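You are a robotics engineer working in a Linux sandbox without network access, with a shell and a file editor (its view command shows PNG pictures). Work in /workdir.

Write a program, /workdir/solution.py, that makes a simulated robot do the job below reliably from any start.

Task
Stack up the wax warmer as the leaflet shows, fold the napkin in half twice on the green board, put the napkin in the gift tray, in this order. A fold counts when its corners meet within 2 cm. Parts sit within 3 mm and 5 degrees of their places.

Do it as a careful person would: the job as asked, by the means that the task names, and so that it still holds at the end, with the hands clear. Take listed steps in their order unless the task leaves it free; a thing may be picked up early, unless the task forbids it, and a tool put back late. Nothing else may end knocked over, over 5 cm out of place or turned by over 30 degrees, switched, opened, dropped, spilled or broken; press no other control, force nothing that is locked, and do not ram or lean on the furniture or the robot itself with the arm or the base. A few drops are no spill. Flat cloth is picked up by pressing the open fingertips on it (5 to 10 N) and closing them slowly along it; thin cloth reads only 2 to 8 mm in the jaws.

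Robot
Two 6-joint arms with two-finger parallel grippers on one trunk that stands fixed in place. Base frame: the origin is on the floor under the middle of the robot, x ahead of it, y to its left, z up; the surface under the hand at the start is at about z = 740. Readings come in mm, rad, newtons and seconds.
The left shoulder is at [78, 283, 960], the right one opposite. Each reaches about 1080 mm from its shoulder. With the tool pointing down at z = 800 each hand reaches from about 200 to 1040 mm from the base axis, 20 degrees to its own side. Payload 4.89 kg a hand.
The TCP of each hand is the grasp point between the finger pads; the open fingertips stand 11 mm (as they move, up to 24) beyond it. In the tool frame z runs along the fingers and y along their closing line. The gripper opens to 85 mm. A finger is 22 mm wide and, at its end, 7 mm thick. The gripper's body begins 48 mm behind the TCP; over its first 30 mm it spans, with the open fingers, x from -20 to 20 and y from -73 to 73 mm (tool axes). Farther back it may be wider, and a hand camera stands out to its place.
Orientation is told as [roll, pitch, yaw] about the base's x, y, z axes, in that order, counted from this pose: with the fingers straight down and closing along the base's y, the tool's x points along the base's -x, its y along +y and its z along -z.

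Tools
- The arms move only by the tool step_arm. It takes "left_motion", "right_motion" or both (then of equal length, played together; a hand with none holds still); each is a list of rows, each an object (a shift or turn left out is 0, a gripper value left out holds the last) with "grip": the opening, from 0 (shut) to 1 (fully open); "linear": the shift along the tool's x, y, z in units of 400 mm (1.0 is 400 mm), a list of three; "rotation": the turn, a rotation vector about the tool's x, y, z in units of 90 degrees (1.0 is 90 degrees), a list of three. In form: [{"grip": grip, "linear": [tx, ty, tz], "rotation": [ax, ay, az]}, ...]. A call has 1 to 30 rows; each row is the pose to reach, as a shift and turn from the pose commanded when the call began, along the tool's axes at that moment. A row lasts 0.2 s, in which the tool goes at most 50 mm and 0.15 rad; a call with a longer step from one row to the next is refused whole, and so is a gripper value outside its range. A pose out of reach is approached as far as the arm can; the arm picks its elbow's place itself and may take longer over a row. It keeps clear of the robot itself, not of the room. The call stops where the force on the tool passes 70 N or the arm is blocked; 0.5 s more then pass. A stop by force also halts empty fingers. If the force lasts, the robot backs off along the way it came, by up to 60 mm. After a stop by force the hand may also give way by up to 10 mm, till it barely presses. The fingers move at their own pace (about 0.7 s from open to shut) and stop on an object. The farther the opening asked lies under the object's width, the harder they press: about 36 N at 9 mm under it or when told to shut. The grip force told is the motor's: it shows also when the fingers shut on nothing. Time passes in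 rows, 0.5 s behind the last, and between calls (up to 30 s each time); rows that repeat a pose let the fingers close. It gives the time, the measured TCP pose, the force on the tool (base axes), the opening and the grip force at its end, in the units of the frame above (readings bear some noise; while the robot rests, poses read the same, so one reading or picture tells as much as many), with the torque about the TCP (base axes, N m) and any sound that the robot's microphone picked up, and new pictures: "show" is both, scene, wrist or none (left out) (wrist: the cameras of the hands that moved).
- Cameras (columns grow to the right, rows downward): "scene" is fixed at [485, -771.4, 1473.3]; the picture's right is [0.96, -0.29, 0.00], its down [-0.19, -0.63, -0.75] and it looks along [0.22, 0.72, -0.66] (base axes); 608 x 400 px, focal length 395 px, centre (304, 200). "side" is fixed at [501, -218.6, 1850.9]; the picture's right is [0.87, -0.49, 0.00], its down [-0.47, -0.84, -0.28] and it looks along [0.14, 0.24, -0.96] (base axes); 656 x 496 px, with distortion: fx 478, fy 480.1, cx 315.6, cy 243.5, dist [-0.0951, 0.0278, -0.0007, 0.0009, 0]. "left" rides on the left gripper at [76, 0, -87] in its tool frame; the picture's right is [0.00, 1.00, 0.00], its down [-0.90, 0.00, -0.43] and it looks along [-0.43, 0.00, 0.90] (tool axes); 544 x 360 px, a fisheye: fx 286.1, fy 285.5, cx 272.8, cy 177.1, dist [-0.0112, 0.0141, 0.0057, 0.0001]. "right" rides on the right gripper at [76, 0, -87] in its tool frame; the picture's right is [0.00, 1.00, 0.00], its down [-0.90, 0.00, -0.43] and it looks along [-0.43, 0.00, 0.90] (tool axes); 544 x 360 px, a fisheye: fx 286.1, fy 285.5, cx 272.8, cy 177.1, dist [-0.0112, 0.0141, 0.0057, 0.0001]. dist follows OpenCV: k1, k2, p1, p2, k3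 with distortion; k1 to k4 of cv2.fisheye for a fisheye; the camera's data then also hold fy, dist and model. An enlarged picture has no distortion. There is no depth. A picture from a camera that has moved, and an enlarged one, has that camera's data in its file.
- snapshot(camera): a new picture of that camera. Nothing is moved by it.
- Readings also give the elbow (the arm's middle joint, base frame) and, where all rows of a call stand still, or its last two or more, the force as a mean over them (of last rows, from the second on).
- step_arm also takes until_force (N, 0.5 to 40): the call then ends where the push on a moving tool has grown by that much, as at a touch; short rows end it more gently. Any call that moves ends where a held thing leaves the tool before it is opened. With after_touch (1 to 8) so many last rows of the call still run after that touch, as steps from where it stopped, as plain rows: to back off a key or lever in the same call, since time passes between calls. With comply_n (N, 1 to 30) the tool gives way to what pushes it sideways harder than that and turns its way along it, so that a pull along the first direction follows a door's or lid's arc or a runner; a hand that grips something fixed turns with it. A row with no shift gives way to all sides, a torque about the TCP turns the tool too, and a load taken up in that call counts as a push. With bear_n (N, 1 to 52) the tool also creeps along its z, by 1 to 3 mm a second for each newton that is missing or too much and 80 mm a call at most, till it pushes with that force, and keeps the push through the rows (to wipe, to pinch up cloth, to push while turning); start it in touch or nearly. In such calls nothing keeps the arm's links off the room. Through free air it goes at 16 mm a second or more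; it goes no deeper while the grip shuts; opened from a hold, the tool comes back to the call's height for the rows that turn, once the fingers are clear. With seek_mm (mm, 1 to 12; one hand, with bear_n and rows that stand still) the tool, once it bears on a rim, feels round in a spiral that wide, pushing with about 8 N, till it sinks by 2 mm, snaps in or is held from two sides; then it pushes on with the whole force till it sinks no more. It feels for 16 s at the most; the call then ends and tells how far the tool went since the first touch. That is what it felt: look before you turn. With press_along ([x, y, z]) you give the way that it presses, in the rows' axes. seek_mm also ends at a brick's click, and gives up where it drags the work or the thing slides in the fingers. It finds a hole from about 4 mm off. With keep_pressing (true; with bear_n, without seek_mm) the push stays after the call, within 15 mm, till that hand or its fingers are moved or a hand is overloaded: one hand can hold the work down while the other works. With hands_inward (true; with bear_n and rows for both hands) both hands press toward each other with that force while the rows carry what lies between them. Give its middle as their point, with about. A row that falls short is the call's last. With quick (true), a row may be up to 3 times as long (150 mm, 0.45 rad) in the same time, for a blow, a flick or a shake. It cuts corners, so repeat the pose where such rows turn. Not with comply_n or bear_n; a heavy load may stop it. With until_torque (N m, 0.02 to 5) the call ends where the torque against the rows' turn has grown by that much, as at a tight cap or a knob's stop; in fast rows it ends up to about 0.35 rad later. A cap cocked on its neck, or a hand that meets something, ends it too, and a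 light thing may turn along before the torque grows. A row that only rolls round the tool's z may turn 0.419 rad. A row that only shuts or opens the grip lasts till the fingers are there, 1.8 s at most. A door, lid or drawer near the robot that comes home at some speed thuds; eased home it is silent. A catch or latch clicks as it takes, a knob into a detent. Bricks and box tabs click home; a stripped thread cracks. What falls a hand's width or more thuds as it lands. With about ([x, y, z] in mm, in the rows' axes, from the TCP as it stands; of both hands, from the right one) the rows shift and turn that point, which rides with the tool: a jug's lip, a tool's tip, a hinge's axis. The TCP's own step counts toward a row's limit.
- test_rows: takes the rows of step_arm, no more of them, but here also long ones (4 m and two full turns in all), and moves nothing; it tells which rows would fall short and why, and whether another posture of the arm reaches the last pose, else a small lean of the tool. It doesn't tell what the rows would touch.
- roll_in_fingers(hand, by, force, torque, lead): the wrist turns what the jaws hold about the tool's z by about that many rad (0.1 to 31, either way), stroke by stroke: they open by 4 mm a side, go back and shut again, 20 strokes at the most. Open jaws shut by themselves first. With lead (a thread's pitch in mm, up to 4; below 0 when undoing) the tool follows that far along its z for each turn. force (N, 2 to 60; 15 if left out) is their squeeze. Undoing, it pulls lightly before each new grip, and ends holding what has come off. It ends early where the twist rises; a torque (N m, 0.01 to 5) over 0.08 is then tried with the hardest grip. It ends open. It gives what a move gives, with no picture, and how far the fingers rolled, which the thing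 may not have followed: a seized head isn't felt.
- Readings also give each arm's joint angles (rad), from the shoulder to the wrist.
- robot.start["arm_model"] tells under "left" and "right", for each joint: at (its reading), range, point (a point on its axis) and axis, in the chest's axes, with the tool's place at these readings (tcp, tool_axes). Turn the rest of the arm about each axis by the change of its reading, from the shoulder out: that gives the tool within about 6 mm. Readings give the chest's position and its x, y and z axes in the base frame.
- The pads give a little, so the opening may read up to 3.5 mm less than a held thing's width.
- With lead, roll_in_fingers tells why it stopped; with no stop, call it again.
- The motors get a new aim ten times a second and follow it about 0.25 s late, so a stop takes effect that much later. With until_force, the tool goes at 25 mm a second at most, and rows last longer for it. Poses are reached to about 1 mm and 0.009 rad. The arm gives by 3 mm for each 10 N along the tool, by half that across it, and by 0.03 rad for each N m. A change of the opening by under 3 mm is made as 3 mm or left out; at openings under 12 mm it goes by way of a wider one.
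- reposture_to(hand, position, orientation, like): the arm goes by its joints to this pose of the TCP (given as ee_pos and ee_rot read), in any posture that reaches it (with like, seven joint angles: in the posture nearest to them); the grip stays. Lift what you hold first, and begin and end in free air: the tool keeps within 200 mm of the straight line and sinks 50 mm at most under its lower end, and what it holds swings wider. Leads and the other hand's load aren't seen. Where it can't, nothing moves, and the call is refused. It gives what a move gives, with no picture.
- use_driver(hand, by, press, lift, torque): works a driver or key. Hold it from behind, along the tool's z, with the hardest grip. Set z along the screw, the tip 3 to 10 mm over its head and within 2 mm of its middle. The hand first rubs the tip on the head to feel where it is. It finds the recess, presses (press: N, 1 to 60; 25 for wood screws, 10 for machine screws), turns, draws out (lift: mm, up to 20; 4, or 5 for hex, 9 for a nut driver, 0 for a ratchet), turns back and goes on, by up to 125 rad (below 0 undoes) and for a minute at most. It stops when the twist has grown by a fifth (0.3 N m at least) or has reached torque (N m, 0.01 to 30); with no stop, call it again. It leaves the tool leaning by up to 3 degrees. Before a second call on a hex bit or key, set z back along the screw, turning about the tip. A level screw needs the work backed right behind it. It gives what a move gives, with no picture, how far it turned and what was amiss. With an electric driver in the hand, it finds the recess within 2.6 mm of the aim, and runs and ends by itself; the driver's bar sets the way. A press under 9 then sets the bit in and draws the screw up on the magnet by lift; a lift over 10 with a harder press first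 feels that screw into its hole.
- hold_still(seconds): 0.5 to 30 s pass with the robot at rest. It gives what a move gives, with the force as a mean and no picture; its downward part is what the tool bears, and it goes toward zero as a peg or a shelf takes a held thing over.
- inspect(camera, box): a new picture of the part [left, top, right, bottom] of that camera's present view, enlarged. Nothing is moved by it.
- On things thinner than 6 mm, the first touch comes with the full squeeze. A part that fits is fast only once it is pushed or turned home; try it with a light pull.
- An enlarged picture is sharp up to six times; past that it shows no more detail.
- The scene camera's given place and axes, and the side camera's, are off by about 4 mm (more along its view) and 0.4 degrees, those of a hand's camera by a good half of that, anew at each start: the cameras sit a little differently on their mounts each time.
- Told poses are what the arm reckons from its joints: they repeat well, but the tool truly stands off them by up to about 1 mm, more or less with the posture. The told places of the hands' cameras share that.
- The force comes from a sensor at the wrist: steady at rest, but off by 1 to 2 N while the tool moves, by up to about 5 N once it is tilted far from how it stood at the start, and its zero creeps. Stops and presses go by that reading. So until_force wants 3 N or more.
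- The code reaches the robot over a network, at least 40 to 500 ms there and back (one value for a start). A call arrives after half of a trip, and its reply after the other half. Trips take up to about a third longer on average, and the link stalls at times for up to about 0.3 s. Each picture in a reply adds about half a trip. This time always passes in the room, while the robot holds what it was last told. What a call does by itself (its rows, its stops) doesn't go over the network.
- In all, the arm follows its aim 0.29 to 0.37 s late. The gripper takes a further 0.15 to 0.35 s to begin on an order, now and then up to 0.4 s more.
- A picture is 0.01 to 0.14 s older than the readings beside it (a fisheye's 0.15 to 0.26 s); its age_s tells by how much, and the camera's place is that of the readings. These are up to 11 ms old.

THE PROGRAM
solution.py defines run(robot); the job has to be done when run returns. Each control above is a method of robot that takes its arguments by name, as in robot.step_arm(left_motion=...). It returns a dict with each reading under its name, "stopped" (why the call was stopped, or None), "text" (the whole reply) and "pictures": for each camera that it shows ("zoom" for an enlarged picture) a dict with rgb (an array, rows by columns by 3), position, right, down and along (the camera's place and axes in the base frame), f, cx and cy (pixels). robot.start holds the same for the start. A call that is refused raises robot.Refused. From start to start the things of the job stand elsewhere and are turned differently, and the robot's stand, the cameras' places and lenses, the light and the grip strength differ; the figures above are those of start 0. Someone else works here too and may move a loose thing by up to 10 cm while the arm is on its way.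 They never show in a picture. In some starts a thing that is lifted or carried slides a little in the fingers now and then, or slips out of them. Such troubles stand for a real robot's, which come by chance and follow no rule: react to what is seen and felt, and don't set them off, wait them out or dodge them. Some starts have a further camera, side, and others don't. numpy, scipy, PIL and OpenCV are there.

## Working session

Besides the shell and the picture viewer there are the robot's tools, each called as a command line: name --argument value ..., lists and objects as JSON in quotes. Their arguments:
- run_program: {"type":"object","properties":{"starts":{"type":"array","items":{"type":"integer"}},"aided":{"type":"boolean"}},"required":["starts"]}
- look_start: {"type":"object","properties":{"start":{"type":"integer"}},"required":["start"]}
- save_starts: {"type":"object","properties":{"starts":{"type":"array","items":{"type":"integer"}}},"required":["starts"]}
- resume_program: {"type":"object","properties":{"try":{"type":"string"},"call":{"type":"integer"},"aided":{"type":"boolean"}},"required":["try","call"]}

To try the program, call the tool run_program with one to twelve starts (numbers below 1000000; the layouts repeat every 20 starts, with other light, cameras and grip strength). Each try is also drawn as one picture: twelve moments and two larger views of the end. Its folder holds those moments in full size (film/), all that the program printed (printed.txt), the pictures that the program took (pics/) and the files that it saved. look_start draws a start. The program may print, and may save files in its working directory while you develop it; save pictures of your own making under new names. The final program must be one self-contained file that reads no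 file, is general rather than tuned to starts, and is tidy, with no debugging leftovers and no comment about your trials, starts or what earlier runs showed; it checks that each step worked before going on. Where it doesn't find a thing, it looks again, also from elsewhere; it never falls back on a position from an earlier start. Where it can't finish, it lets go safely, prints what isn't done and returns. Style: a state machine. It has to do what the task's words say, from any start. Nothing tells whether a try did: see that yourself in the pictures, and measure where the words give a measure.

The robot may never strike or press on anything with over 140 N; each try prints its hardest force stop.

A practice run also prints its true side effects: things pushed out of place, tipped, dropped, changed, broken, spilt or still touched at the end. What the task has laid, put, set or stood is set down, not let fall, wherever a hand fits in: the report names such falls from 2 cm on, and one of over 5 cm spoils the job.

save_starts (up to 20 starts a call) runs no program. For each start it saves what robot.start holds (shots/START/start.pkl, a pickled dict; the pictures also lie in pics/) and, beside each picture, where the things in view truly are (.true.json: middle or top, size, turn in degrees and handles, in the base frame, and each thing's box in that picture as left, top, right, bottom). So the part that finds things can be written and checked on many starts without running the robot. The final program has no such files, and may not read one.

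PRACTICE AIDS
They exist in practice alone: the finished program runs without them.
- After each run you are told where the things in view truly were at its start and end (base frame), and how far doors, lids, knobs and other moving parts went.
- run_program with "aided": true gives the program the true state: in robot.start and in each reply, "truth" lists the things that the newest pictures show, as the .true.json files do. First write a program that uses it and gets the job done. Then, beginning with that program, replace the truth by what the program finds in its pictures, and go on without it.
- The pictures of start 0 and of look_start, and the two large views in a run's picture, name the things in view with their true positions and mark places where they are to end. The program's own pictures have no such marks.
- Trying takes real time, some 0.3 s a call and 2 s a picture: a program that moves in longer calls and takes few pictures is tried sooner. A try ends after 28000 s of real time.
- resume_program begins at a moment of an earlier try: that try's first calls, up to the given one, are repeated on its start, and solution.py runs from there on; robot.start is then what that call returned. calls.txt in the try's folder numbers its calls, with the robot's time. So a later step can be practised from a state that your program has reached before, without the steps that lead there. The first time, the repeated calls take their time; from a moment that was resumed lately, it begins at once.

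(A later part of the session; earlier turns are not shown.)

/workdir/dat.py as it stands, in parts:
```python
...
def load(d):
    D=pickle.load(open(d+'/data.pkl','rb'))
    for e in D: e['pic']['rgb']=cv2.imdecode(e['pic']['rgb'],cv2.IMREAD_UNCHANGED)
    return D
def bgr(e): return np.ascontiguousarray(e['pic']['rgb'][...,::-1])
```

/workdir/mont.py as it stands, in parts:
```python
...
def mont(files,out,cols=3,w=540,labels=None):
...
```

```bash
cd /workdir && cat cloth.py
```

```text
ZB=745.; SG={'left':1,'right':-1}
def thing(g,name):
    for src in (g.last,g.r.start):
        for t in src.get('truth',[]):
            if t['name']==name and ('top' in t or name not in('gift tray','green board')): return t
def ends(g,H): return {h:g.pose(h) for h in H}
def press(g,hands,F):
    f0={h:g.rd[h+'_wrist_force'][2] for h in hands}
    dz={h:7. for h in hands}
    for i in range(7):
        g.path({h:[(g.pose(h)[0]-up*dz[h]*k/3,g.pose(h)[1],None) for k in (1,2,3,3,3)] for h in hands})
        f={h:g.rd[h+'_wrist_force'][2]-f0[h] for h in hands}
        if all(abs(f[h]-F)<1.5 for h in hands): break
        dz={h:(2.5 if f[h]<1.5 else (F-f[h])*.35) for h in hands}
    log('press',i,f)
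def pinch(g,G,Rs,op=40,F=7,z=ZB,shift=None,end=0,**kw):
    kw.pop('x',0)
    G={h:np.array([G[h][0],G[h][1],z]) for h in G}
    g.both({h:tcp(G[h]+up*45,Rs[h])[:2]+(op/85,) for h in G})
    g.both({h:tcp(G[h]+up*6,Rs[h]) for h in G},hold=2); g.st('above',G)
    press(g,G,F); g.st('bear',G)
    gaps=list(np.arange(op-4,11,-4))+([6,0,0,0] if end==0 else [end]*3)
    Q=ends(g,G); sh=np.zeros(3) if shift is None else shift
    g.path({h:[(Q[h][0]-Q[h][1][:,2]*(tipext(x)-tipext(op))+sh*(1-x/op),Q[h][1],x/85) for x in gaps] for h in G}); g.grip(G,[end/85]*6,**kw); g.st('shut',G); lognap(g)
    return {h:G[h]+sh for h in G}
def tension(g,a,b,most=10):
    d=unit((g.pose(a)[0]-g.pose(b)[0])*[1,1,0]); tot=0
    F=lambda: (np.array(g.rd[b+'_wrist_force'])-g.rd[a+'_wrist_force'])@d/2
    f0=F()
    while tot<most:
        g.path({h:[(g.pose(h)[0]+d*s,g.pose(h)[1],None)]*3 for h,s in((a,1),(b,-1))}); tot+=2
        if F()-f0>1.5: break
    log('tension',tot,round(f0,1),round(F(),1)); lognap(g)
    return d*tot/2
def layway(S,Rs,dv,Hh,L,A,zb=ZB,zend=7,n=24):
    ax=np.cross(up,dv); W={}
    for h in S:
        W[h]=[]
        for t in np.linspace(0,1,n+1):
            q=S[h]+dv*t*L; q[2]=zb+np.interp(t,[0,.4,1],[Hh,Hh*.72,zend])
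            W[h].append(tcp(q,about(ax,A[h])@Rs[h]))
    return W
def worst(W): return max(stretch(h,*w[:2]) for h in W for w in W[h])
def lay(g,W):
    g.both({h:W[h][0] for h in W},step=12,rstep=.08,hold=4); lognap(g,'prelay')
    g.path({h:W[h][1:] for h in W}); g.st('laid',W); lognap(g)
    if max(np.linalg.norm(g.pose(h)[0]-W[h][-1][0]) for h in W)>8: log('SHORT',g.last['text'][-300:].replace('\n',' ')); raise RuntimeError('short')
def release(g,hands,op=34):
    Q=ends(g,hands)
    g.path({h:[(Q[h][0]+up*(2+op/8*abs(Q[h][1][2,1]))*min(i,4),Q[h][1],op/85*min(i,4)/4) for i in range(1,7)] for h in hands})
    g.both({h:(g.pose(h)[0]+up*50,Q[h][1],None) for h in hands},step=12); lognap(g,'free')

D=[]
def look(g,h,tag):
    g.upd(g.r.hold_still(seconds=.5)); g.upd(g.r.snapshot(camera=h)); P=dict(g.last['pictures'][h]); P['rgb']=cv2.imencode('.png',P['rgb'])[1]
    D.append(dict(tag=tag,pic=P,pose=g.pose(h),gap=g.rd[h+'_finger_gap'],truth={t['name']:t for t in g.last.get('truth',[])},hand=h)); pickle.dump(D,open('data.pkl','wb'))
def rel(g,tag,ex,order):
    C=corners(g)[order]; ey=np.cross(up,ex); d=C-C[0]
    log('REL',tag,[(int(round(x@ex)),int(round(x@ey))) for x in d[1:]],'max',int(np.linalg.norm(C[:,None,:2]-C[None,:,:2],axis=2).max()))

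exec(open('/workdir/v0.py').read())
def scan(g,h,p,ex,yaw):
    """outline along ex through p, and the stripe's offset near both ends, from two opposite yaws"""
    out=[]; ey=np.cross(up,ex)
    for y in (yaw+90,yaw-90):
        g.move(h,p+up*100,ori(yaw)); g.move(h,p+up*100,ori(y),grip=1); look(g,h,'edge'); v=View(g.last['pictures'][h],g.pose(h),85)
        def line(o,d,s,side): 
            uv=v.project(o+s[:,None,None]*d+np.array(side)[:,None]*np.cross(up,d)).astype(np.float32)
            return np.log(cv2.remap(v.rgb,uv,None,cv2.INTER_LINEAR)+8.).mean(1)
        s=np.arange(-100,100,.25); L=line(p,ex,s,[-24,-20,-16,16,20,24.]); b=L[:,2]+L[:,0]-2*L[:,1]
        k=np.nonzero(b>(b[300:500].mean()+min(b[:20].mean(),b[-20:].mean()))/2)[0]; k=np.split(k,np.nonzero(np.diff(k)>8)[0]+1); k=max(k,key=len); e=[s[k[0]],s[k[-1]]]
        for x in (e[0]+20,e[1]-20):
            t=np.arange(-25,25,.25); L=line(p+ex*x,ey,t,[-3,0,3.]); b=L[:,1]-L[:,2]; e.append(t[b>(b.max()+np.median(b))/2].mean())
        out.append(e)
    log('scan',np.round(out,1).tolist()); g.move(h,p+up*120,ori(yaw)); return np.mean(out,0)
def fold1(g,B,P):
    C=corners(g); fi=sorted(np.argsort(C[:,0])[2:],key=lambda i:-C[i,1]); ni=sorted(np.argsort(C[:,0])[:2],key=lambda i:-C[i,1])
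    far=C[fi]; near=C[ni]; order=[fi[0],ni[0],fi[1],ni[1]]
    l,r=(far[0]+near[0])/2,(far[1]+near[1])/2; ey=unit((l-r)*[1,1,0]); ex=np.cross(ey,up); yaw=math.degrees(math.atan2(ex[1],ex[0]))
    G={'left':l-ey*20+ex*P['b1'],'right':r+ey*10+ex*P['b1']}; Hh=145
    Rs={h:ori(yaw+90) for h in G}; w=np.linalg.norm(G['left']-G['right'])/2
    g.both({h:tcp(G[h]+up*130,Rs[h]) for h in G})
    G=pinch(g,G,Rs); log('GAP1',[g.rd[h+'_finger_gap'] for h in G])
    g.both({h:tcp(G[h]+up*Hh,Rs[h]) for h in G},step=12); lognap(g,'hang')
    ex=np.array([1.,0,0]); S={h:np.array([np.clip(480,B[0]-180,B[0]-100),B[1]-15+w*SG[h],ZB]) for h in G}; Rs={h:ori(90) for h in G}
    for a in range(P['a1'],-1,-5):
        W=layway(S,Rs,ex,Hh-3,150,{h:a for h in G})
        if worst(W)<803: break
    log('TILT',a); lay(g,W); release(g,G)
    g.both({'right':(B+[-150,-330,280],ori(0),1),'left':(B+[-150,330,280],ori(0),1)},show='scene')
    return order
def fold2(g,B,P,order):
    fh,nh='right','left'
    g.move(nh,B+[-120,0,220],ori(0,10)); look(g,nh,'strip')
    C=corners(g)[order]; log('F1',np.round(C[1]-C[0])[:2],np.round(C[3]-C[2])[:2])
    l=(C[0]+C[1])/2; r=(C[2]+C[3])/2; ey=unit((l-r)*[1,1,0]); ex=np.cross(ey,up); yaw=math.degrees(math.atan2(ex[1],ex[0]))
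    m=(l+r)/2+ex*68; m[2]=746; e0,e1,s0,s1=scan(g,nh,m,ex,yaw); g.move(nh,m+[-60,250,170],ori(0)); s0+=P['dy']; s1+=P['dy']; t=P['t']
    G={nh:m+ex*(e0+P['fi']+11*math.cos(math.radians(t)))+ey*s0*P['st'],fh:m+ex*(e1-P['ni'])+ey*s1*P['st']}; Rs={fh:ori(yaw,P['ft']),nh:ori(yaw,-t)}
    g.both({h:tcp(G[h]+up*160+ey*(SG[h]*200 if h==nh else 0),Rs[h]) for h in G})
    g.guard(g.both({h:tcp(G[h]+up*110,Rs[h])[:2]+(P['op']/85,) for h in G}))
    G=pinch(g,G,Rs,op=P['op'],F=P['F'],z=ZB+2,end=P['end'],show='wrist'); log('GAP2',fh,[g.rd[h+'_finger_gap'] for h in G]); Hh=147
    g.both({h:tcp(G[h]+up*40,Rs[h]) for h in G},step=6); log('GAP2',fh,[g.rd[h+'_finger_gap'] for h in G])
    g.both({h:tcp(G[h]+up*Hh,Rs[h]) for h in G},step=12); rel(g,'hang',ex,order); lognap(g,'hang')
    w=np.linalg.norm(G[fh]-G[nh])/2; Rs={fh:ori(0,P['ft']),nh:ori(0,-t)}; ex=np.array([1.,0,0]); ey=np.array([0,1.,0])
    for x in np.linspace(np.clip(P['tray'][0],B[0]-85,B[0]+85),B[0]-85,12):
        S={fh:np.array([x+w,B[1]-145+P['L'],ZB]),nh:np.array([x-w,B[1]-145+P['L'],ZB])}
        W=layway(S,Rs,-ey,Hh-3,P['L'],{fh:P['af'],nh:P['an']},zend=10)
        if worst(W)<803: break
    log('TILT x short',round(P['tray'][0]-x)); lay(g,W); release(g,G)
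    q=(S['left']+S['right'])/2-ey*P['L']
    g.both({fh:(g.pose(fh)[0]+[0,-150,100],ori(0),None),nh:(g.pose(nh)[0]+[0,0,100],ori(0),None)})
    g.both({'right':(B+[-100,-480,280],ori(0),1)}); g.move('left',q+[0,70,170],ori(0,-10),grip=1); look(g,'left','quarter'); rel(g,'F2',ex,order)
    return q,ex,ey,0
def carry(g,B,P,order,q,ex,ey,yaw):
    m=q+ey*60; m[2]=750; d=-ey; v=View(g.last['pictures']['left'],g.pose('left'),85)
    s=np.arange(0,100,.25); uv=v.project(m+s[:,None,None]*d+np.array([-10,0,10.])[:,None]*ex).astype(np.float32)
    L=np.log(cv2.remap(v.rgb,uv,None,cv2.INTER_LINEAR)+8.).mean(1); b=L[:,2]+L[:,0]-2*L[:,1]
    e=s[np.nonzero(b>np.median(b[:150])*.3+.7*b[-40:].mean())[0][-1]]; log('qscan',e)
    g.move('left',B+[-200,330,280],ori(0)); op=P['cop']
    h='right'; G={h:m+d*(e-P['ci']+op/2)}; Rs={h:ori(0)}
    g.move(h,G[h]+up*130,Rs[h]); G=pinch(g,G,Rs,op=op,shift=-d*op/2); log('GAP3',g.rd['right_finger_gap']); rel(g,'pinch3',ex,order)
    T=np.array(P['tray']); p0=G[h]; p3=np.array([T[0],T[1]-58,ZB]); n=int(np.linalg.norm(p3-p0)/9); W=[]; a=P['a3']
    for t in np.linspace(0,1,n+1)[1:]:
        p=p0+(p3-p0)*[min(1,t*2),t,0]; s=t*n*9
        W.append(tcp(p+up*np.interp(s,[0,40,n*9-60,n*9],[0,P['dz'],P['dz'],14]),about([1,0,0],a*min(1,t*4))@ori(0)))
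    for i in range(0,n,10): g.path({h:W[i:i+10]}); rel(g,'drag',ex,order)
    release(g,G)
    g.move(h,T+[0,0,200],ori(0),grip=1); look(g,h,'end'); rel(g,'F3',ex,order); log('INTRAY',np.round(corners(g).mean(0)-T))
```

```bash
cd /workdir && cat v0.py t1.py && cat runs/016_start101/solution.py && cat dat.py tr.py t3.py last.sh lg.sh sm.sh
```

```text
import numpy as np, cv2, math
from scipy.spatial.transform import Rotation
from scipy.optimize import least_squares
from scipy import ndimage
UP=np.array([0,0,1.])
class View:
    def __init__(s,pic,pose,gap,mount=np.zeros(6)):
        s.rgb=pic['rgb']; s.tcp,s.tool=pose; s.gap=gap; s.pic=pic
        s.f=np.array([pic['f'],pic.get('fy',pic['f'])]); s.c=np.array([pic['cx'],pic['cy']]); s.dist=pic['dist'] if pic.get('model')=='fisheye' else None
        s.remount(mount); s._g={}
    def remount(s,m):
        p=s.pic; s.eye=np.array(p['position'])+s.tool@m[:3]
        s.axes=Rotation.from_rotvec(s.tool@m[3:]).as_matrix()@np.array([p['right'],p['down'],p['along']]).T
    def project(s,P):
        d=(np.asarray(P)-s.eye)@s.axes
        if s.dist is None: return s.c+s.f*d[...,:2]/np.maximum(d[...,2:],1e-3)
        r=np.hypot(d[...,0],d[...,1])+1e-9; t=np.arctan2(r,d[...,2]); t2=np.minimum(t,1.4)**2; k=s.dist
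        return s.c+s.f*d[...,:2]*(t*(1+t2*(k[0]+t2*(k[1]+t2*(k[2]+t2*k[3]))))/r)[...,None]
    def grad(s,sig):
        if sig not in s._g:
            L=cv2.GaussianBlur(np.log(s.rgb.astype(np.float32)+20),(0,0),sig)
            s._g[sig]=(cv2.Sobel(L,-1,1,0,scale=sig/8),cv2.Sobel(L,-1,0,1,scale=sig/8))
        return s._g[sig]
    def across(s,uv,n,sig):
        gx,gy=s.grad(sig); sh=uv.shape[:-1]; m=uv.reshape(-1,sh[-1],2).astype(np.float32)
        a=cv2.remap(gx,m,None,cv2.INTER_LINEAR).reshape(*sh,3); b=cv2.remap(gy,m,None,cv2.INTER_LINEAR).reshape(*sh,3)
        return np.linalg.norm(a*n[...,:1]+b*n[...,1:],axis=-1),np.linalg.norm(a*n[...,1:]-b*n[...,:1],axis=-1)
A=np.linspace(0,2*np.pi,120,endpoint=False); RAD=np.c_[np.cos(A),np.sin(A),0*A]; TAN=np.c_[-np.sin(A),np.cos(A),0*A]
def ringscore(v,P,T,sig,k=.004):
    uv=v.project(P); t=v.project(P+T*.5)-uv; t/=np.linalg.norm(t,axis=-1,keepdims=True); n=t[...,::-1]*[1,-1]
    a,b=v.across(uv,n,sig); return np.maximum(a-b,0)
from dat import *; from v0 import *
import itertools
def search(v,c,rings,span,step,sig,dz=(0,)):
    P=np.vstack([RAD*r+UP*z for r,z in rings]); T=np.vstack([TAN]*len(rings))
    o=np.arange(-span,span+1e-6,step); G=np.array(list(itertools.product(o,o,dz)))
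    s=ringscore(v,c+G[:,None]+P,T,sig); s=(s/(s+.03)).mean(1); i=s.argmax(); return c+G[i],s[i]
def fit(v,c,rings,z=True):
    c,s=search(v,c,rings,5,.5,2.5,np.arange(-4,4.1,2) if z else (0,))
    c,s=search(v,c,rings,.8,.2,1.2,np.arange(-1.5,1.6,.5) if z else (0,))
    return search(v,c,rings,.2,.05,1.2,np.arange(-.4,.41,.1) if z else (0,))
def calib(D):
    E=[e for e in D if e['tag']=='calib']; V=[View(e['pic'],e['pose'],e['gap']) for e in E]
    F=np.array([*E[0]['truth']['warmer foot']['centre'][:2],740.])
    M=[(fit(v,F,[(46,19)])[0]-v.eye)@v.axes for v in V]
    def res(x):
        r=[]
        for v,m in zip(V,M):
            v.remount(x[:6]); r+=list((v.eye+v.axes@m-[x[6],x[7],740])/[.1,.1,.4])
        return np.r_[r,x[:3]/2,x[3:6]/.004]
    o=least_squares(res,np.r_[np.zeros(6),F[:2]])
    print('mount',np.round(o.x[:3],1),np.round(np.degrees(o.x[3:6]),2),'F err',np.round(o.x[6:]-F[:2],2),np.round(o.fun[:12],1)); return o.x[:6]
MAIN={'warmer foot':(46,19),'tealight cup':(21.5,18),'tealight':(19,24),'warmer sleeve':(29,69),'copper collar':(29,18),'melting dish':(29,19),'wax tart':(16.6,15),'pierced dome':(32,8)}
if __name__=='__main__':
  EM={n:0 for n in MAIN}
  for d in sorted(glob.glob('runs/016*')):
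    D=load(d); m=calib(D); out=[]
    for n,(r0,z0) in MAIN.items():
        e=[e for e in D if e['tag']==('lookz '+n if n!='warmer foot' else 'calib')][-1 if n!='warmer foot' else 0]
        v=View(e['pic'],e['pose'],e['gap'],m); c0=np.array([*e['truth'][n]['centre'][:2],740.])
        c,s=fit(v,c0,[(r0,z0)],False); out.append(np.round(c-c0,1)[:2].tolist())
        rs=np.arange(3,r0+2,.25); zs=np.arange(-2,72 if z0>50 else 43 if r0==32 else 26,.5)
        M=[]
        for z in zs:
            s=ringscore(v,c+rs[:,None,None]*RAD+UP*z,TAN,1.2); M.append((s/(s+.02)).mean(1))
        EM[n]=EM[n]+np.array(M)/6
    print(out)
  for n,M in EM.items():
    pk=np.argwhere((M==ndimage.maximum_filter(M,(5,3)))&(M>.15)); pk=sorted(pk,key=lambda p:-M[tuple(p)])[:9]
    print(n,[(float(3+.25*p[1]),float(-2+.5*p[0]),round(float(M[tuple(p)]),2)) for p in pk])
exec(open('/workdir/base.py').read())
PARTS=[('tealight cup',43,7,18),('tealight',38,16,24),('warmer sleeve',58,42,70),('copper collar',58,9,19),('melting dish',58,10,20),('wax tart',34,7,16),('pierced dome',17,26,41)]
def run(robot):
    g=H(robot); T={}; D=[]; h='left'; rng=np.random.default_rng(startno())
    def up_t():
        for t in g.last.get('truth',[]): T[t['name']]=t
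    def rec(tag,cam,hand):
        up_t(); P=dict(g.last['pictures'][cam]); P['rgb']=cv2.imencode('.png',P['rgb'])[1]
        D.append(dict(tag=tag,pic=P,pose=g.pose(hand),gap=g.rd[hand+'_finger_gap'],truth={k:dict(v) for k,v in T.items()},seen=[t['name'] for t in g.last.get('truth',[])],hand=hand))
    def snap(tag,hand='left'):
        a=g.pose(hand)[0]; g.upd(robot.hold_still(seconds=.5)); b=g.pose(hand)[0]; g.upd(robot.snapshot(camera=hand)); rec(tag,hand,hand)
    def zoom(tag,c,r):
        P=g.last['pictures'][h] if h in g.last.get('pictures',{}) else None
        p,R=g.pose(h); C=p+R@[76,0,-87]; A=R@np.array([[0,1,0],[-.902,0,-.432],[-.432,0,.902]]).T
        d=(np.array(c)-C)@A; th=math.acos(d[2]/np.linalg.norm(d)); u=np.array([272,178])+286*th*unit(d[:2]); k=286*r/np.linalg.norm(d)
        g.upd(robot.inspect(camera=h,box=[int(max(0,u[0]-k)),int(max(0,u[1]-k)),int(min(544,u[0]+k)),int(min(360,u[1]+k))])); rec(tag,'zoom',h)
    up_t()
    g.both({'right':([600,-330,1000],ori(0,10),1),'left':([560,350,1000],ori(0,10),1)}); snap('survey'); snap('tray','right')
    g.both({'right':([640,-30,1000],ori(0,10),1),'left':([780,350,980],ori(0),1)}); snap('survey'); snap('board','right')
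    g.both({'right':([450,-400,1050],ori(0),1),'left':([670,520,980],ori(0),1)}); snap('survey')
    g.move(h,[670,200,980]); snap('survey')
    F=np.array(T['warmer foot']['centre'])
    for yaw,z in((0,860),(-80,860),(80,860),(0,940)):
        g.move(h,[*F[:2],z],ori(yaw)); g.upd(robot.hold_still(seconds=.5)); zoom('calib',F,66)
    for name,d,tz,ht in PARTS:
      for att in range(3):
        c=np.array(T[name]['centre']); F=np.array(T['warmer foot']['centre'])
        t=0
        while max(stretch(h,[*c[:2],880],ori(0,-t)),stretch(h,[*F[:2],930],ori(0,-t)))>803: t+=5
        best=None
        for yaw in range(-60,61,10) if t==0 else [0]:
            y=ori(yaw)[:,1]; m=1e9
            for n,o in T.items():
                if n!=name and 'foot_top_z' in o and o['size'][0]<100:
                    for s in(1,-1): m=min(m,np.linalg.norm((c+s*y*(d/2+18 if o['foot_top_z'][1]<790 else 60)-o['centre'])[:2])-o['size'][0]/2)
            sc=min(m,40)-abs(yaw)*.05
            if best is None or sc>best[0]: best=(sc,yaw)
        R=ori(best[1],-t); log(name,'yaw',best[1],'tilt',t)
        g.move(h,[*g.pose(h)[0][:2],920]); g.move(h,[*c[:2],920],R,grip=min(1,(max(d,34)+24)/85))
        g.move(h,[*c[:2],740+ht+85],R); snap('look '+name); zoom('lookz '+name,c,max(d,34)/2+24+(15 if d==17 else 0))
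        if np.linalg.norm(c-T[name]['centre'])>5: log('MOVED early',c,T[name]['centre']); continue
        p=tcp([*c[:2],740+tz],R,d)[0]; p[2]=740+tz+tipext(d)*-R[2,2]+11*abs(R[2,0])
        g.move(h,p,R,step=10,until_force=5); snap('at '+name)
        if np.linalg.norm(c-T[name]['centre'])>5: log('MOVED late',c,T[name]['centre']); continue
        g.grip([h],[max(0,d-12)/85]*3); log('  gap',g.rd['left_finger_gap'],g.rd['left_gripper_force'])
        top=max(o['foot_top_z'][1] for n,o in T.items() if 'foot_top_z' in o and n!=name and np.linalg.norm((o['centre']-F)[:2])<10)
        off=(p-c)*[1,1,0]; q=F+off; q[2]=p[2]-740+top+8; zc=max(q[2]+12,p[2]+(85 if ht<70 and top<800 else 45))
        def inhand(tag): log('  ',tag,g.rd['clock'],np.round(g.pose(h)[1].T@(np.array(T[name]['centre'])-g.pose(h)[0]),1),T[name]['tilt'],g.rd['left_finger_gap'])
        snap('grasp '+name); inhand('grasp')
        o=g.move(h,[*p[:2],zc],R,step=25)
        if not o['stopped']: o=g.move(h,[*q[:2],zc],R,step=25)
        if not o['stopped']: o=g.move(h,q,R,step=25)
        snap('hover '+name); inhand('hover')
        if o['stopped'] or g.rd['left_finger_gap']<d-4: log('SLIP',o['stopped'],g.pose(h)[0],T[name]); continue
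        zoom('held '+name,g.pose(h)[0]-up*35,70)
        e=Rz(rng.uniform(0,360))@[[1.5,2,2.5,3][startno()%4],0,0]
        for k in range(2):
            q2=g.pose(h)[0]+(np.array(T['warmer foot']['centre'])-T[name]['centre'])*[1,1,0]+e*(1-k); q2[2]=q[2]
            g.move(h,q2,R); g.upd(robot.hold_still(seconds=.5))
            g.move(h,q2-up*45,R,step=5,until_force=4); snap('touch '+name)
            bz=g.pose(h)[0][2]-p[2]+740-dict(zip([x[0] for x in PARTS],[749,753,754,817,829,841,842]))[name]
            log('   e',np.round(e*(1-k),1),'high',round(bz,1),g.rd['left_wrist_force'],g.rd['left_wrist_torque'],T[name]['centre'],T[name]['tilt'],T['warmer foot']['centre'])
            if bz<2.5: break
            if k==0: g.move(h,q2,R); g.upd(robot.hold_still(seconds=.5)); g.upd(robot.snapshot(camera=h)); up_t()
        g.grip([h],[(d+12)/85]*3); g.move(h,g.pose(h)[0]+up*75,R,step=20,grip=None); g.grip([h],[1]); snap('placed '+name); zoom('placedz '+name,np.array(T[name]['centre'])-up*10,70)
        log('   ->',T[name]['centre'],T[name]['tilt'],T['warmer foot']['centre'])
        break
    pickle.dump(D,open('data.pkl','wb'))
import pickle,cv2,numpy as np,glob
from mont import mont
def load(d):
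    D=pickle.load(open(d+'/data.pkl','rb'))
    for e in D: e['pic']['rgb']=cv2.imdecode(e['pic']['rgb'],cv2.IMREAD_UNCHANGED)
    return D
def bgr(e): return np.ascontiguousarray(e['pic']['rgb'][...,::-1])
import json,glob,pickle
def truth(s):
    out={}
    for f in sorted(glob.glob(f'/workdir/shots/{s}/pics/*.true.json')):
        for t in json.load(open(f))['things']:
            out.setdefault(t['name'],t)
    return out
def start(s): return pickle.load(open(f'/workdir/shots/{s}/start.pkl','rb'))
from dat import *; from v0 import *
import sys
def top(e,c,half,k=3,z=746):
    v=View(e['pic'],e['pose'],e['gap']); a=np.arange(-half[0],half[0],1/k); b=np.arange(-half[1],half[1],1/k)
    P=np.stack([c[0]-a[:,None]+0*b,c[1]-b+0*a[:,None],np.full((len(a),len(b)),z)],-1)
    im=cv2.remap(bgr(e),v.project(P).astype(np.float32),None,cv2.INTER_CUBIC)
    for p in e['truth'].get('napkin',{}).get('own_corners',[]): cv2.circle(im,(int((c[1]-p[1]+half[1])*k),int((c[0]-p[0]+half[0])*k)),3,(0,0,255),-1)
    return im
if __name__=='__main__':
  ims=[];L=[]
  for d in sorted(glob.glob(sys.argv[1])):
    D=load(d)
    for e in [e for e in D if e['tag']==sys.argv[2]][:1]:
        C=np.array(e['truth']['napkin']['own_corners']); c=C.mean(0)+[68,0 if sys.argv[2] in('strip','edge') else 70,0]
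        ims.append(top(e,c,(100,170) if sys.argv[2] in('strip','edge') else (100,100))); L.append(d[-3:])
  mont(ims,'view/a.png',int(sys.argv[3]),int(sys.argv[4]),L)
#!/bin/bash
# usage: last.sh nruns pattern cols width
F=""
for d in $(ls -d /workdir/runs/* | sort -V | tail -$1); do echo $d
cat $d/log.txt | cut -c1-200
F="$F $(ls $d/pics/*.png | grep -v /000_ | grep -E "${2:-.}")"
done
python3 /workdir/mont.py /workdir/view/a.png ${3:-4} ${4:-400} $F
#!/bin/bash
for d in $(ls -d /workdir/runs/* | sort -V | tail -$1); do echo "== $d"; grep -E "${2:-.}" $d/log.txt | cut -c1-170; done
#!/bin/bash
./lg.sh $1 "${2:-TILT|F1|REL|GAP[23]|stopped|Error}" | tr '\n' ' ' | sed 's/== \/workdir\/runs\//\n/g' | sed 's/REL //g; s/, /,/g'; echo
```

View /workdir/start0/pics/000_side.png

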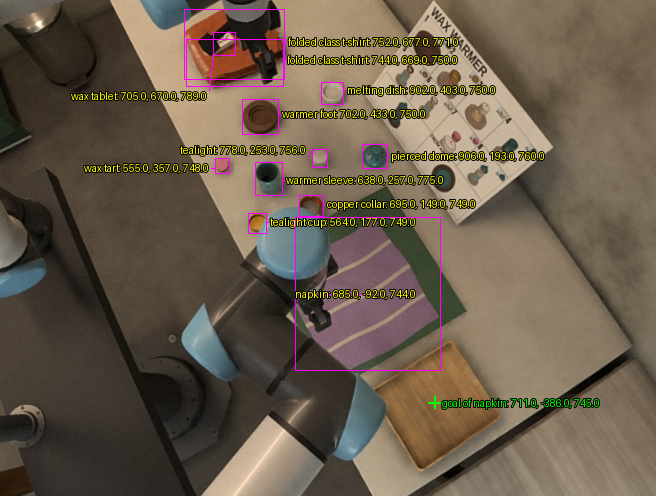

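```bash
cd /workdir && cat mont.py && python3 -c "
from dat import *
ims=[];L=[]
for d in sorted(glob.glob('runs/016*'))[:3]:
    D=load(d)
    for e in D:
        if e['tag'] in('survey','tray','board'): ims.append(bgr(e)); L.append(d[-3:]+e['tag'])
mont(ims[:12],'view/a.png',3,544,L)
"
```

```text
import sys,cv2,numpy as np,os
def mont(files,out,cols=3,w=540,labels=None):
    ims=[]
    for i,f in enumerate(files):
        im=cv2.imread(f) if isinstance(f,str) else f
        k=w/im.shape[1]; im=cv2.resize(im,None,fx=k,fy=k,interpolation=cv2.INTER_AREA if k<1 else cv2.INTER_CUBIC)
        lab=labels[i] if labels else (os.path.basename(f)[:-4] if isinstance(f,str) else str(i))
        cv2.putText(im,lab,(3,16),0,0.55,(0,255,255),1); ims.append(im[:,:w])
    rows=[]
    for i in range(0,len(ims),cols):
        r=ims[i:i+cols]; h=max(x.shape[0] for x in r)
        c=np.zeros((h,w*cols,3),np.uint8)
        for j,x in enumerate(r): c[:x.shape[0],j*w:j*w+x.shape[1]]=x
        rows.append(c)
    cv2.imwrite(out,np.vstack(rows))
if __name__=='__main__':
    mont(sys.argv[4:],sys.argv[1],int(sys.argv[2]),int(sys.argv[3]))
```

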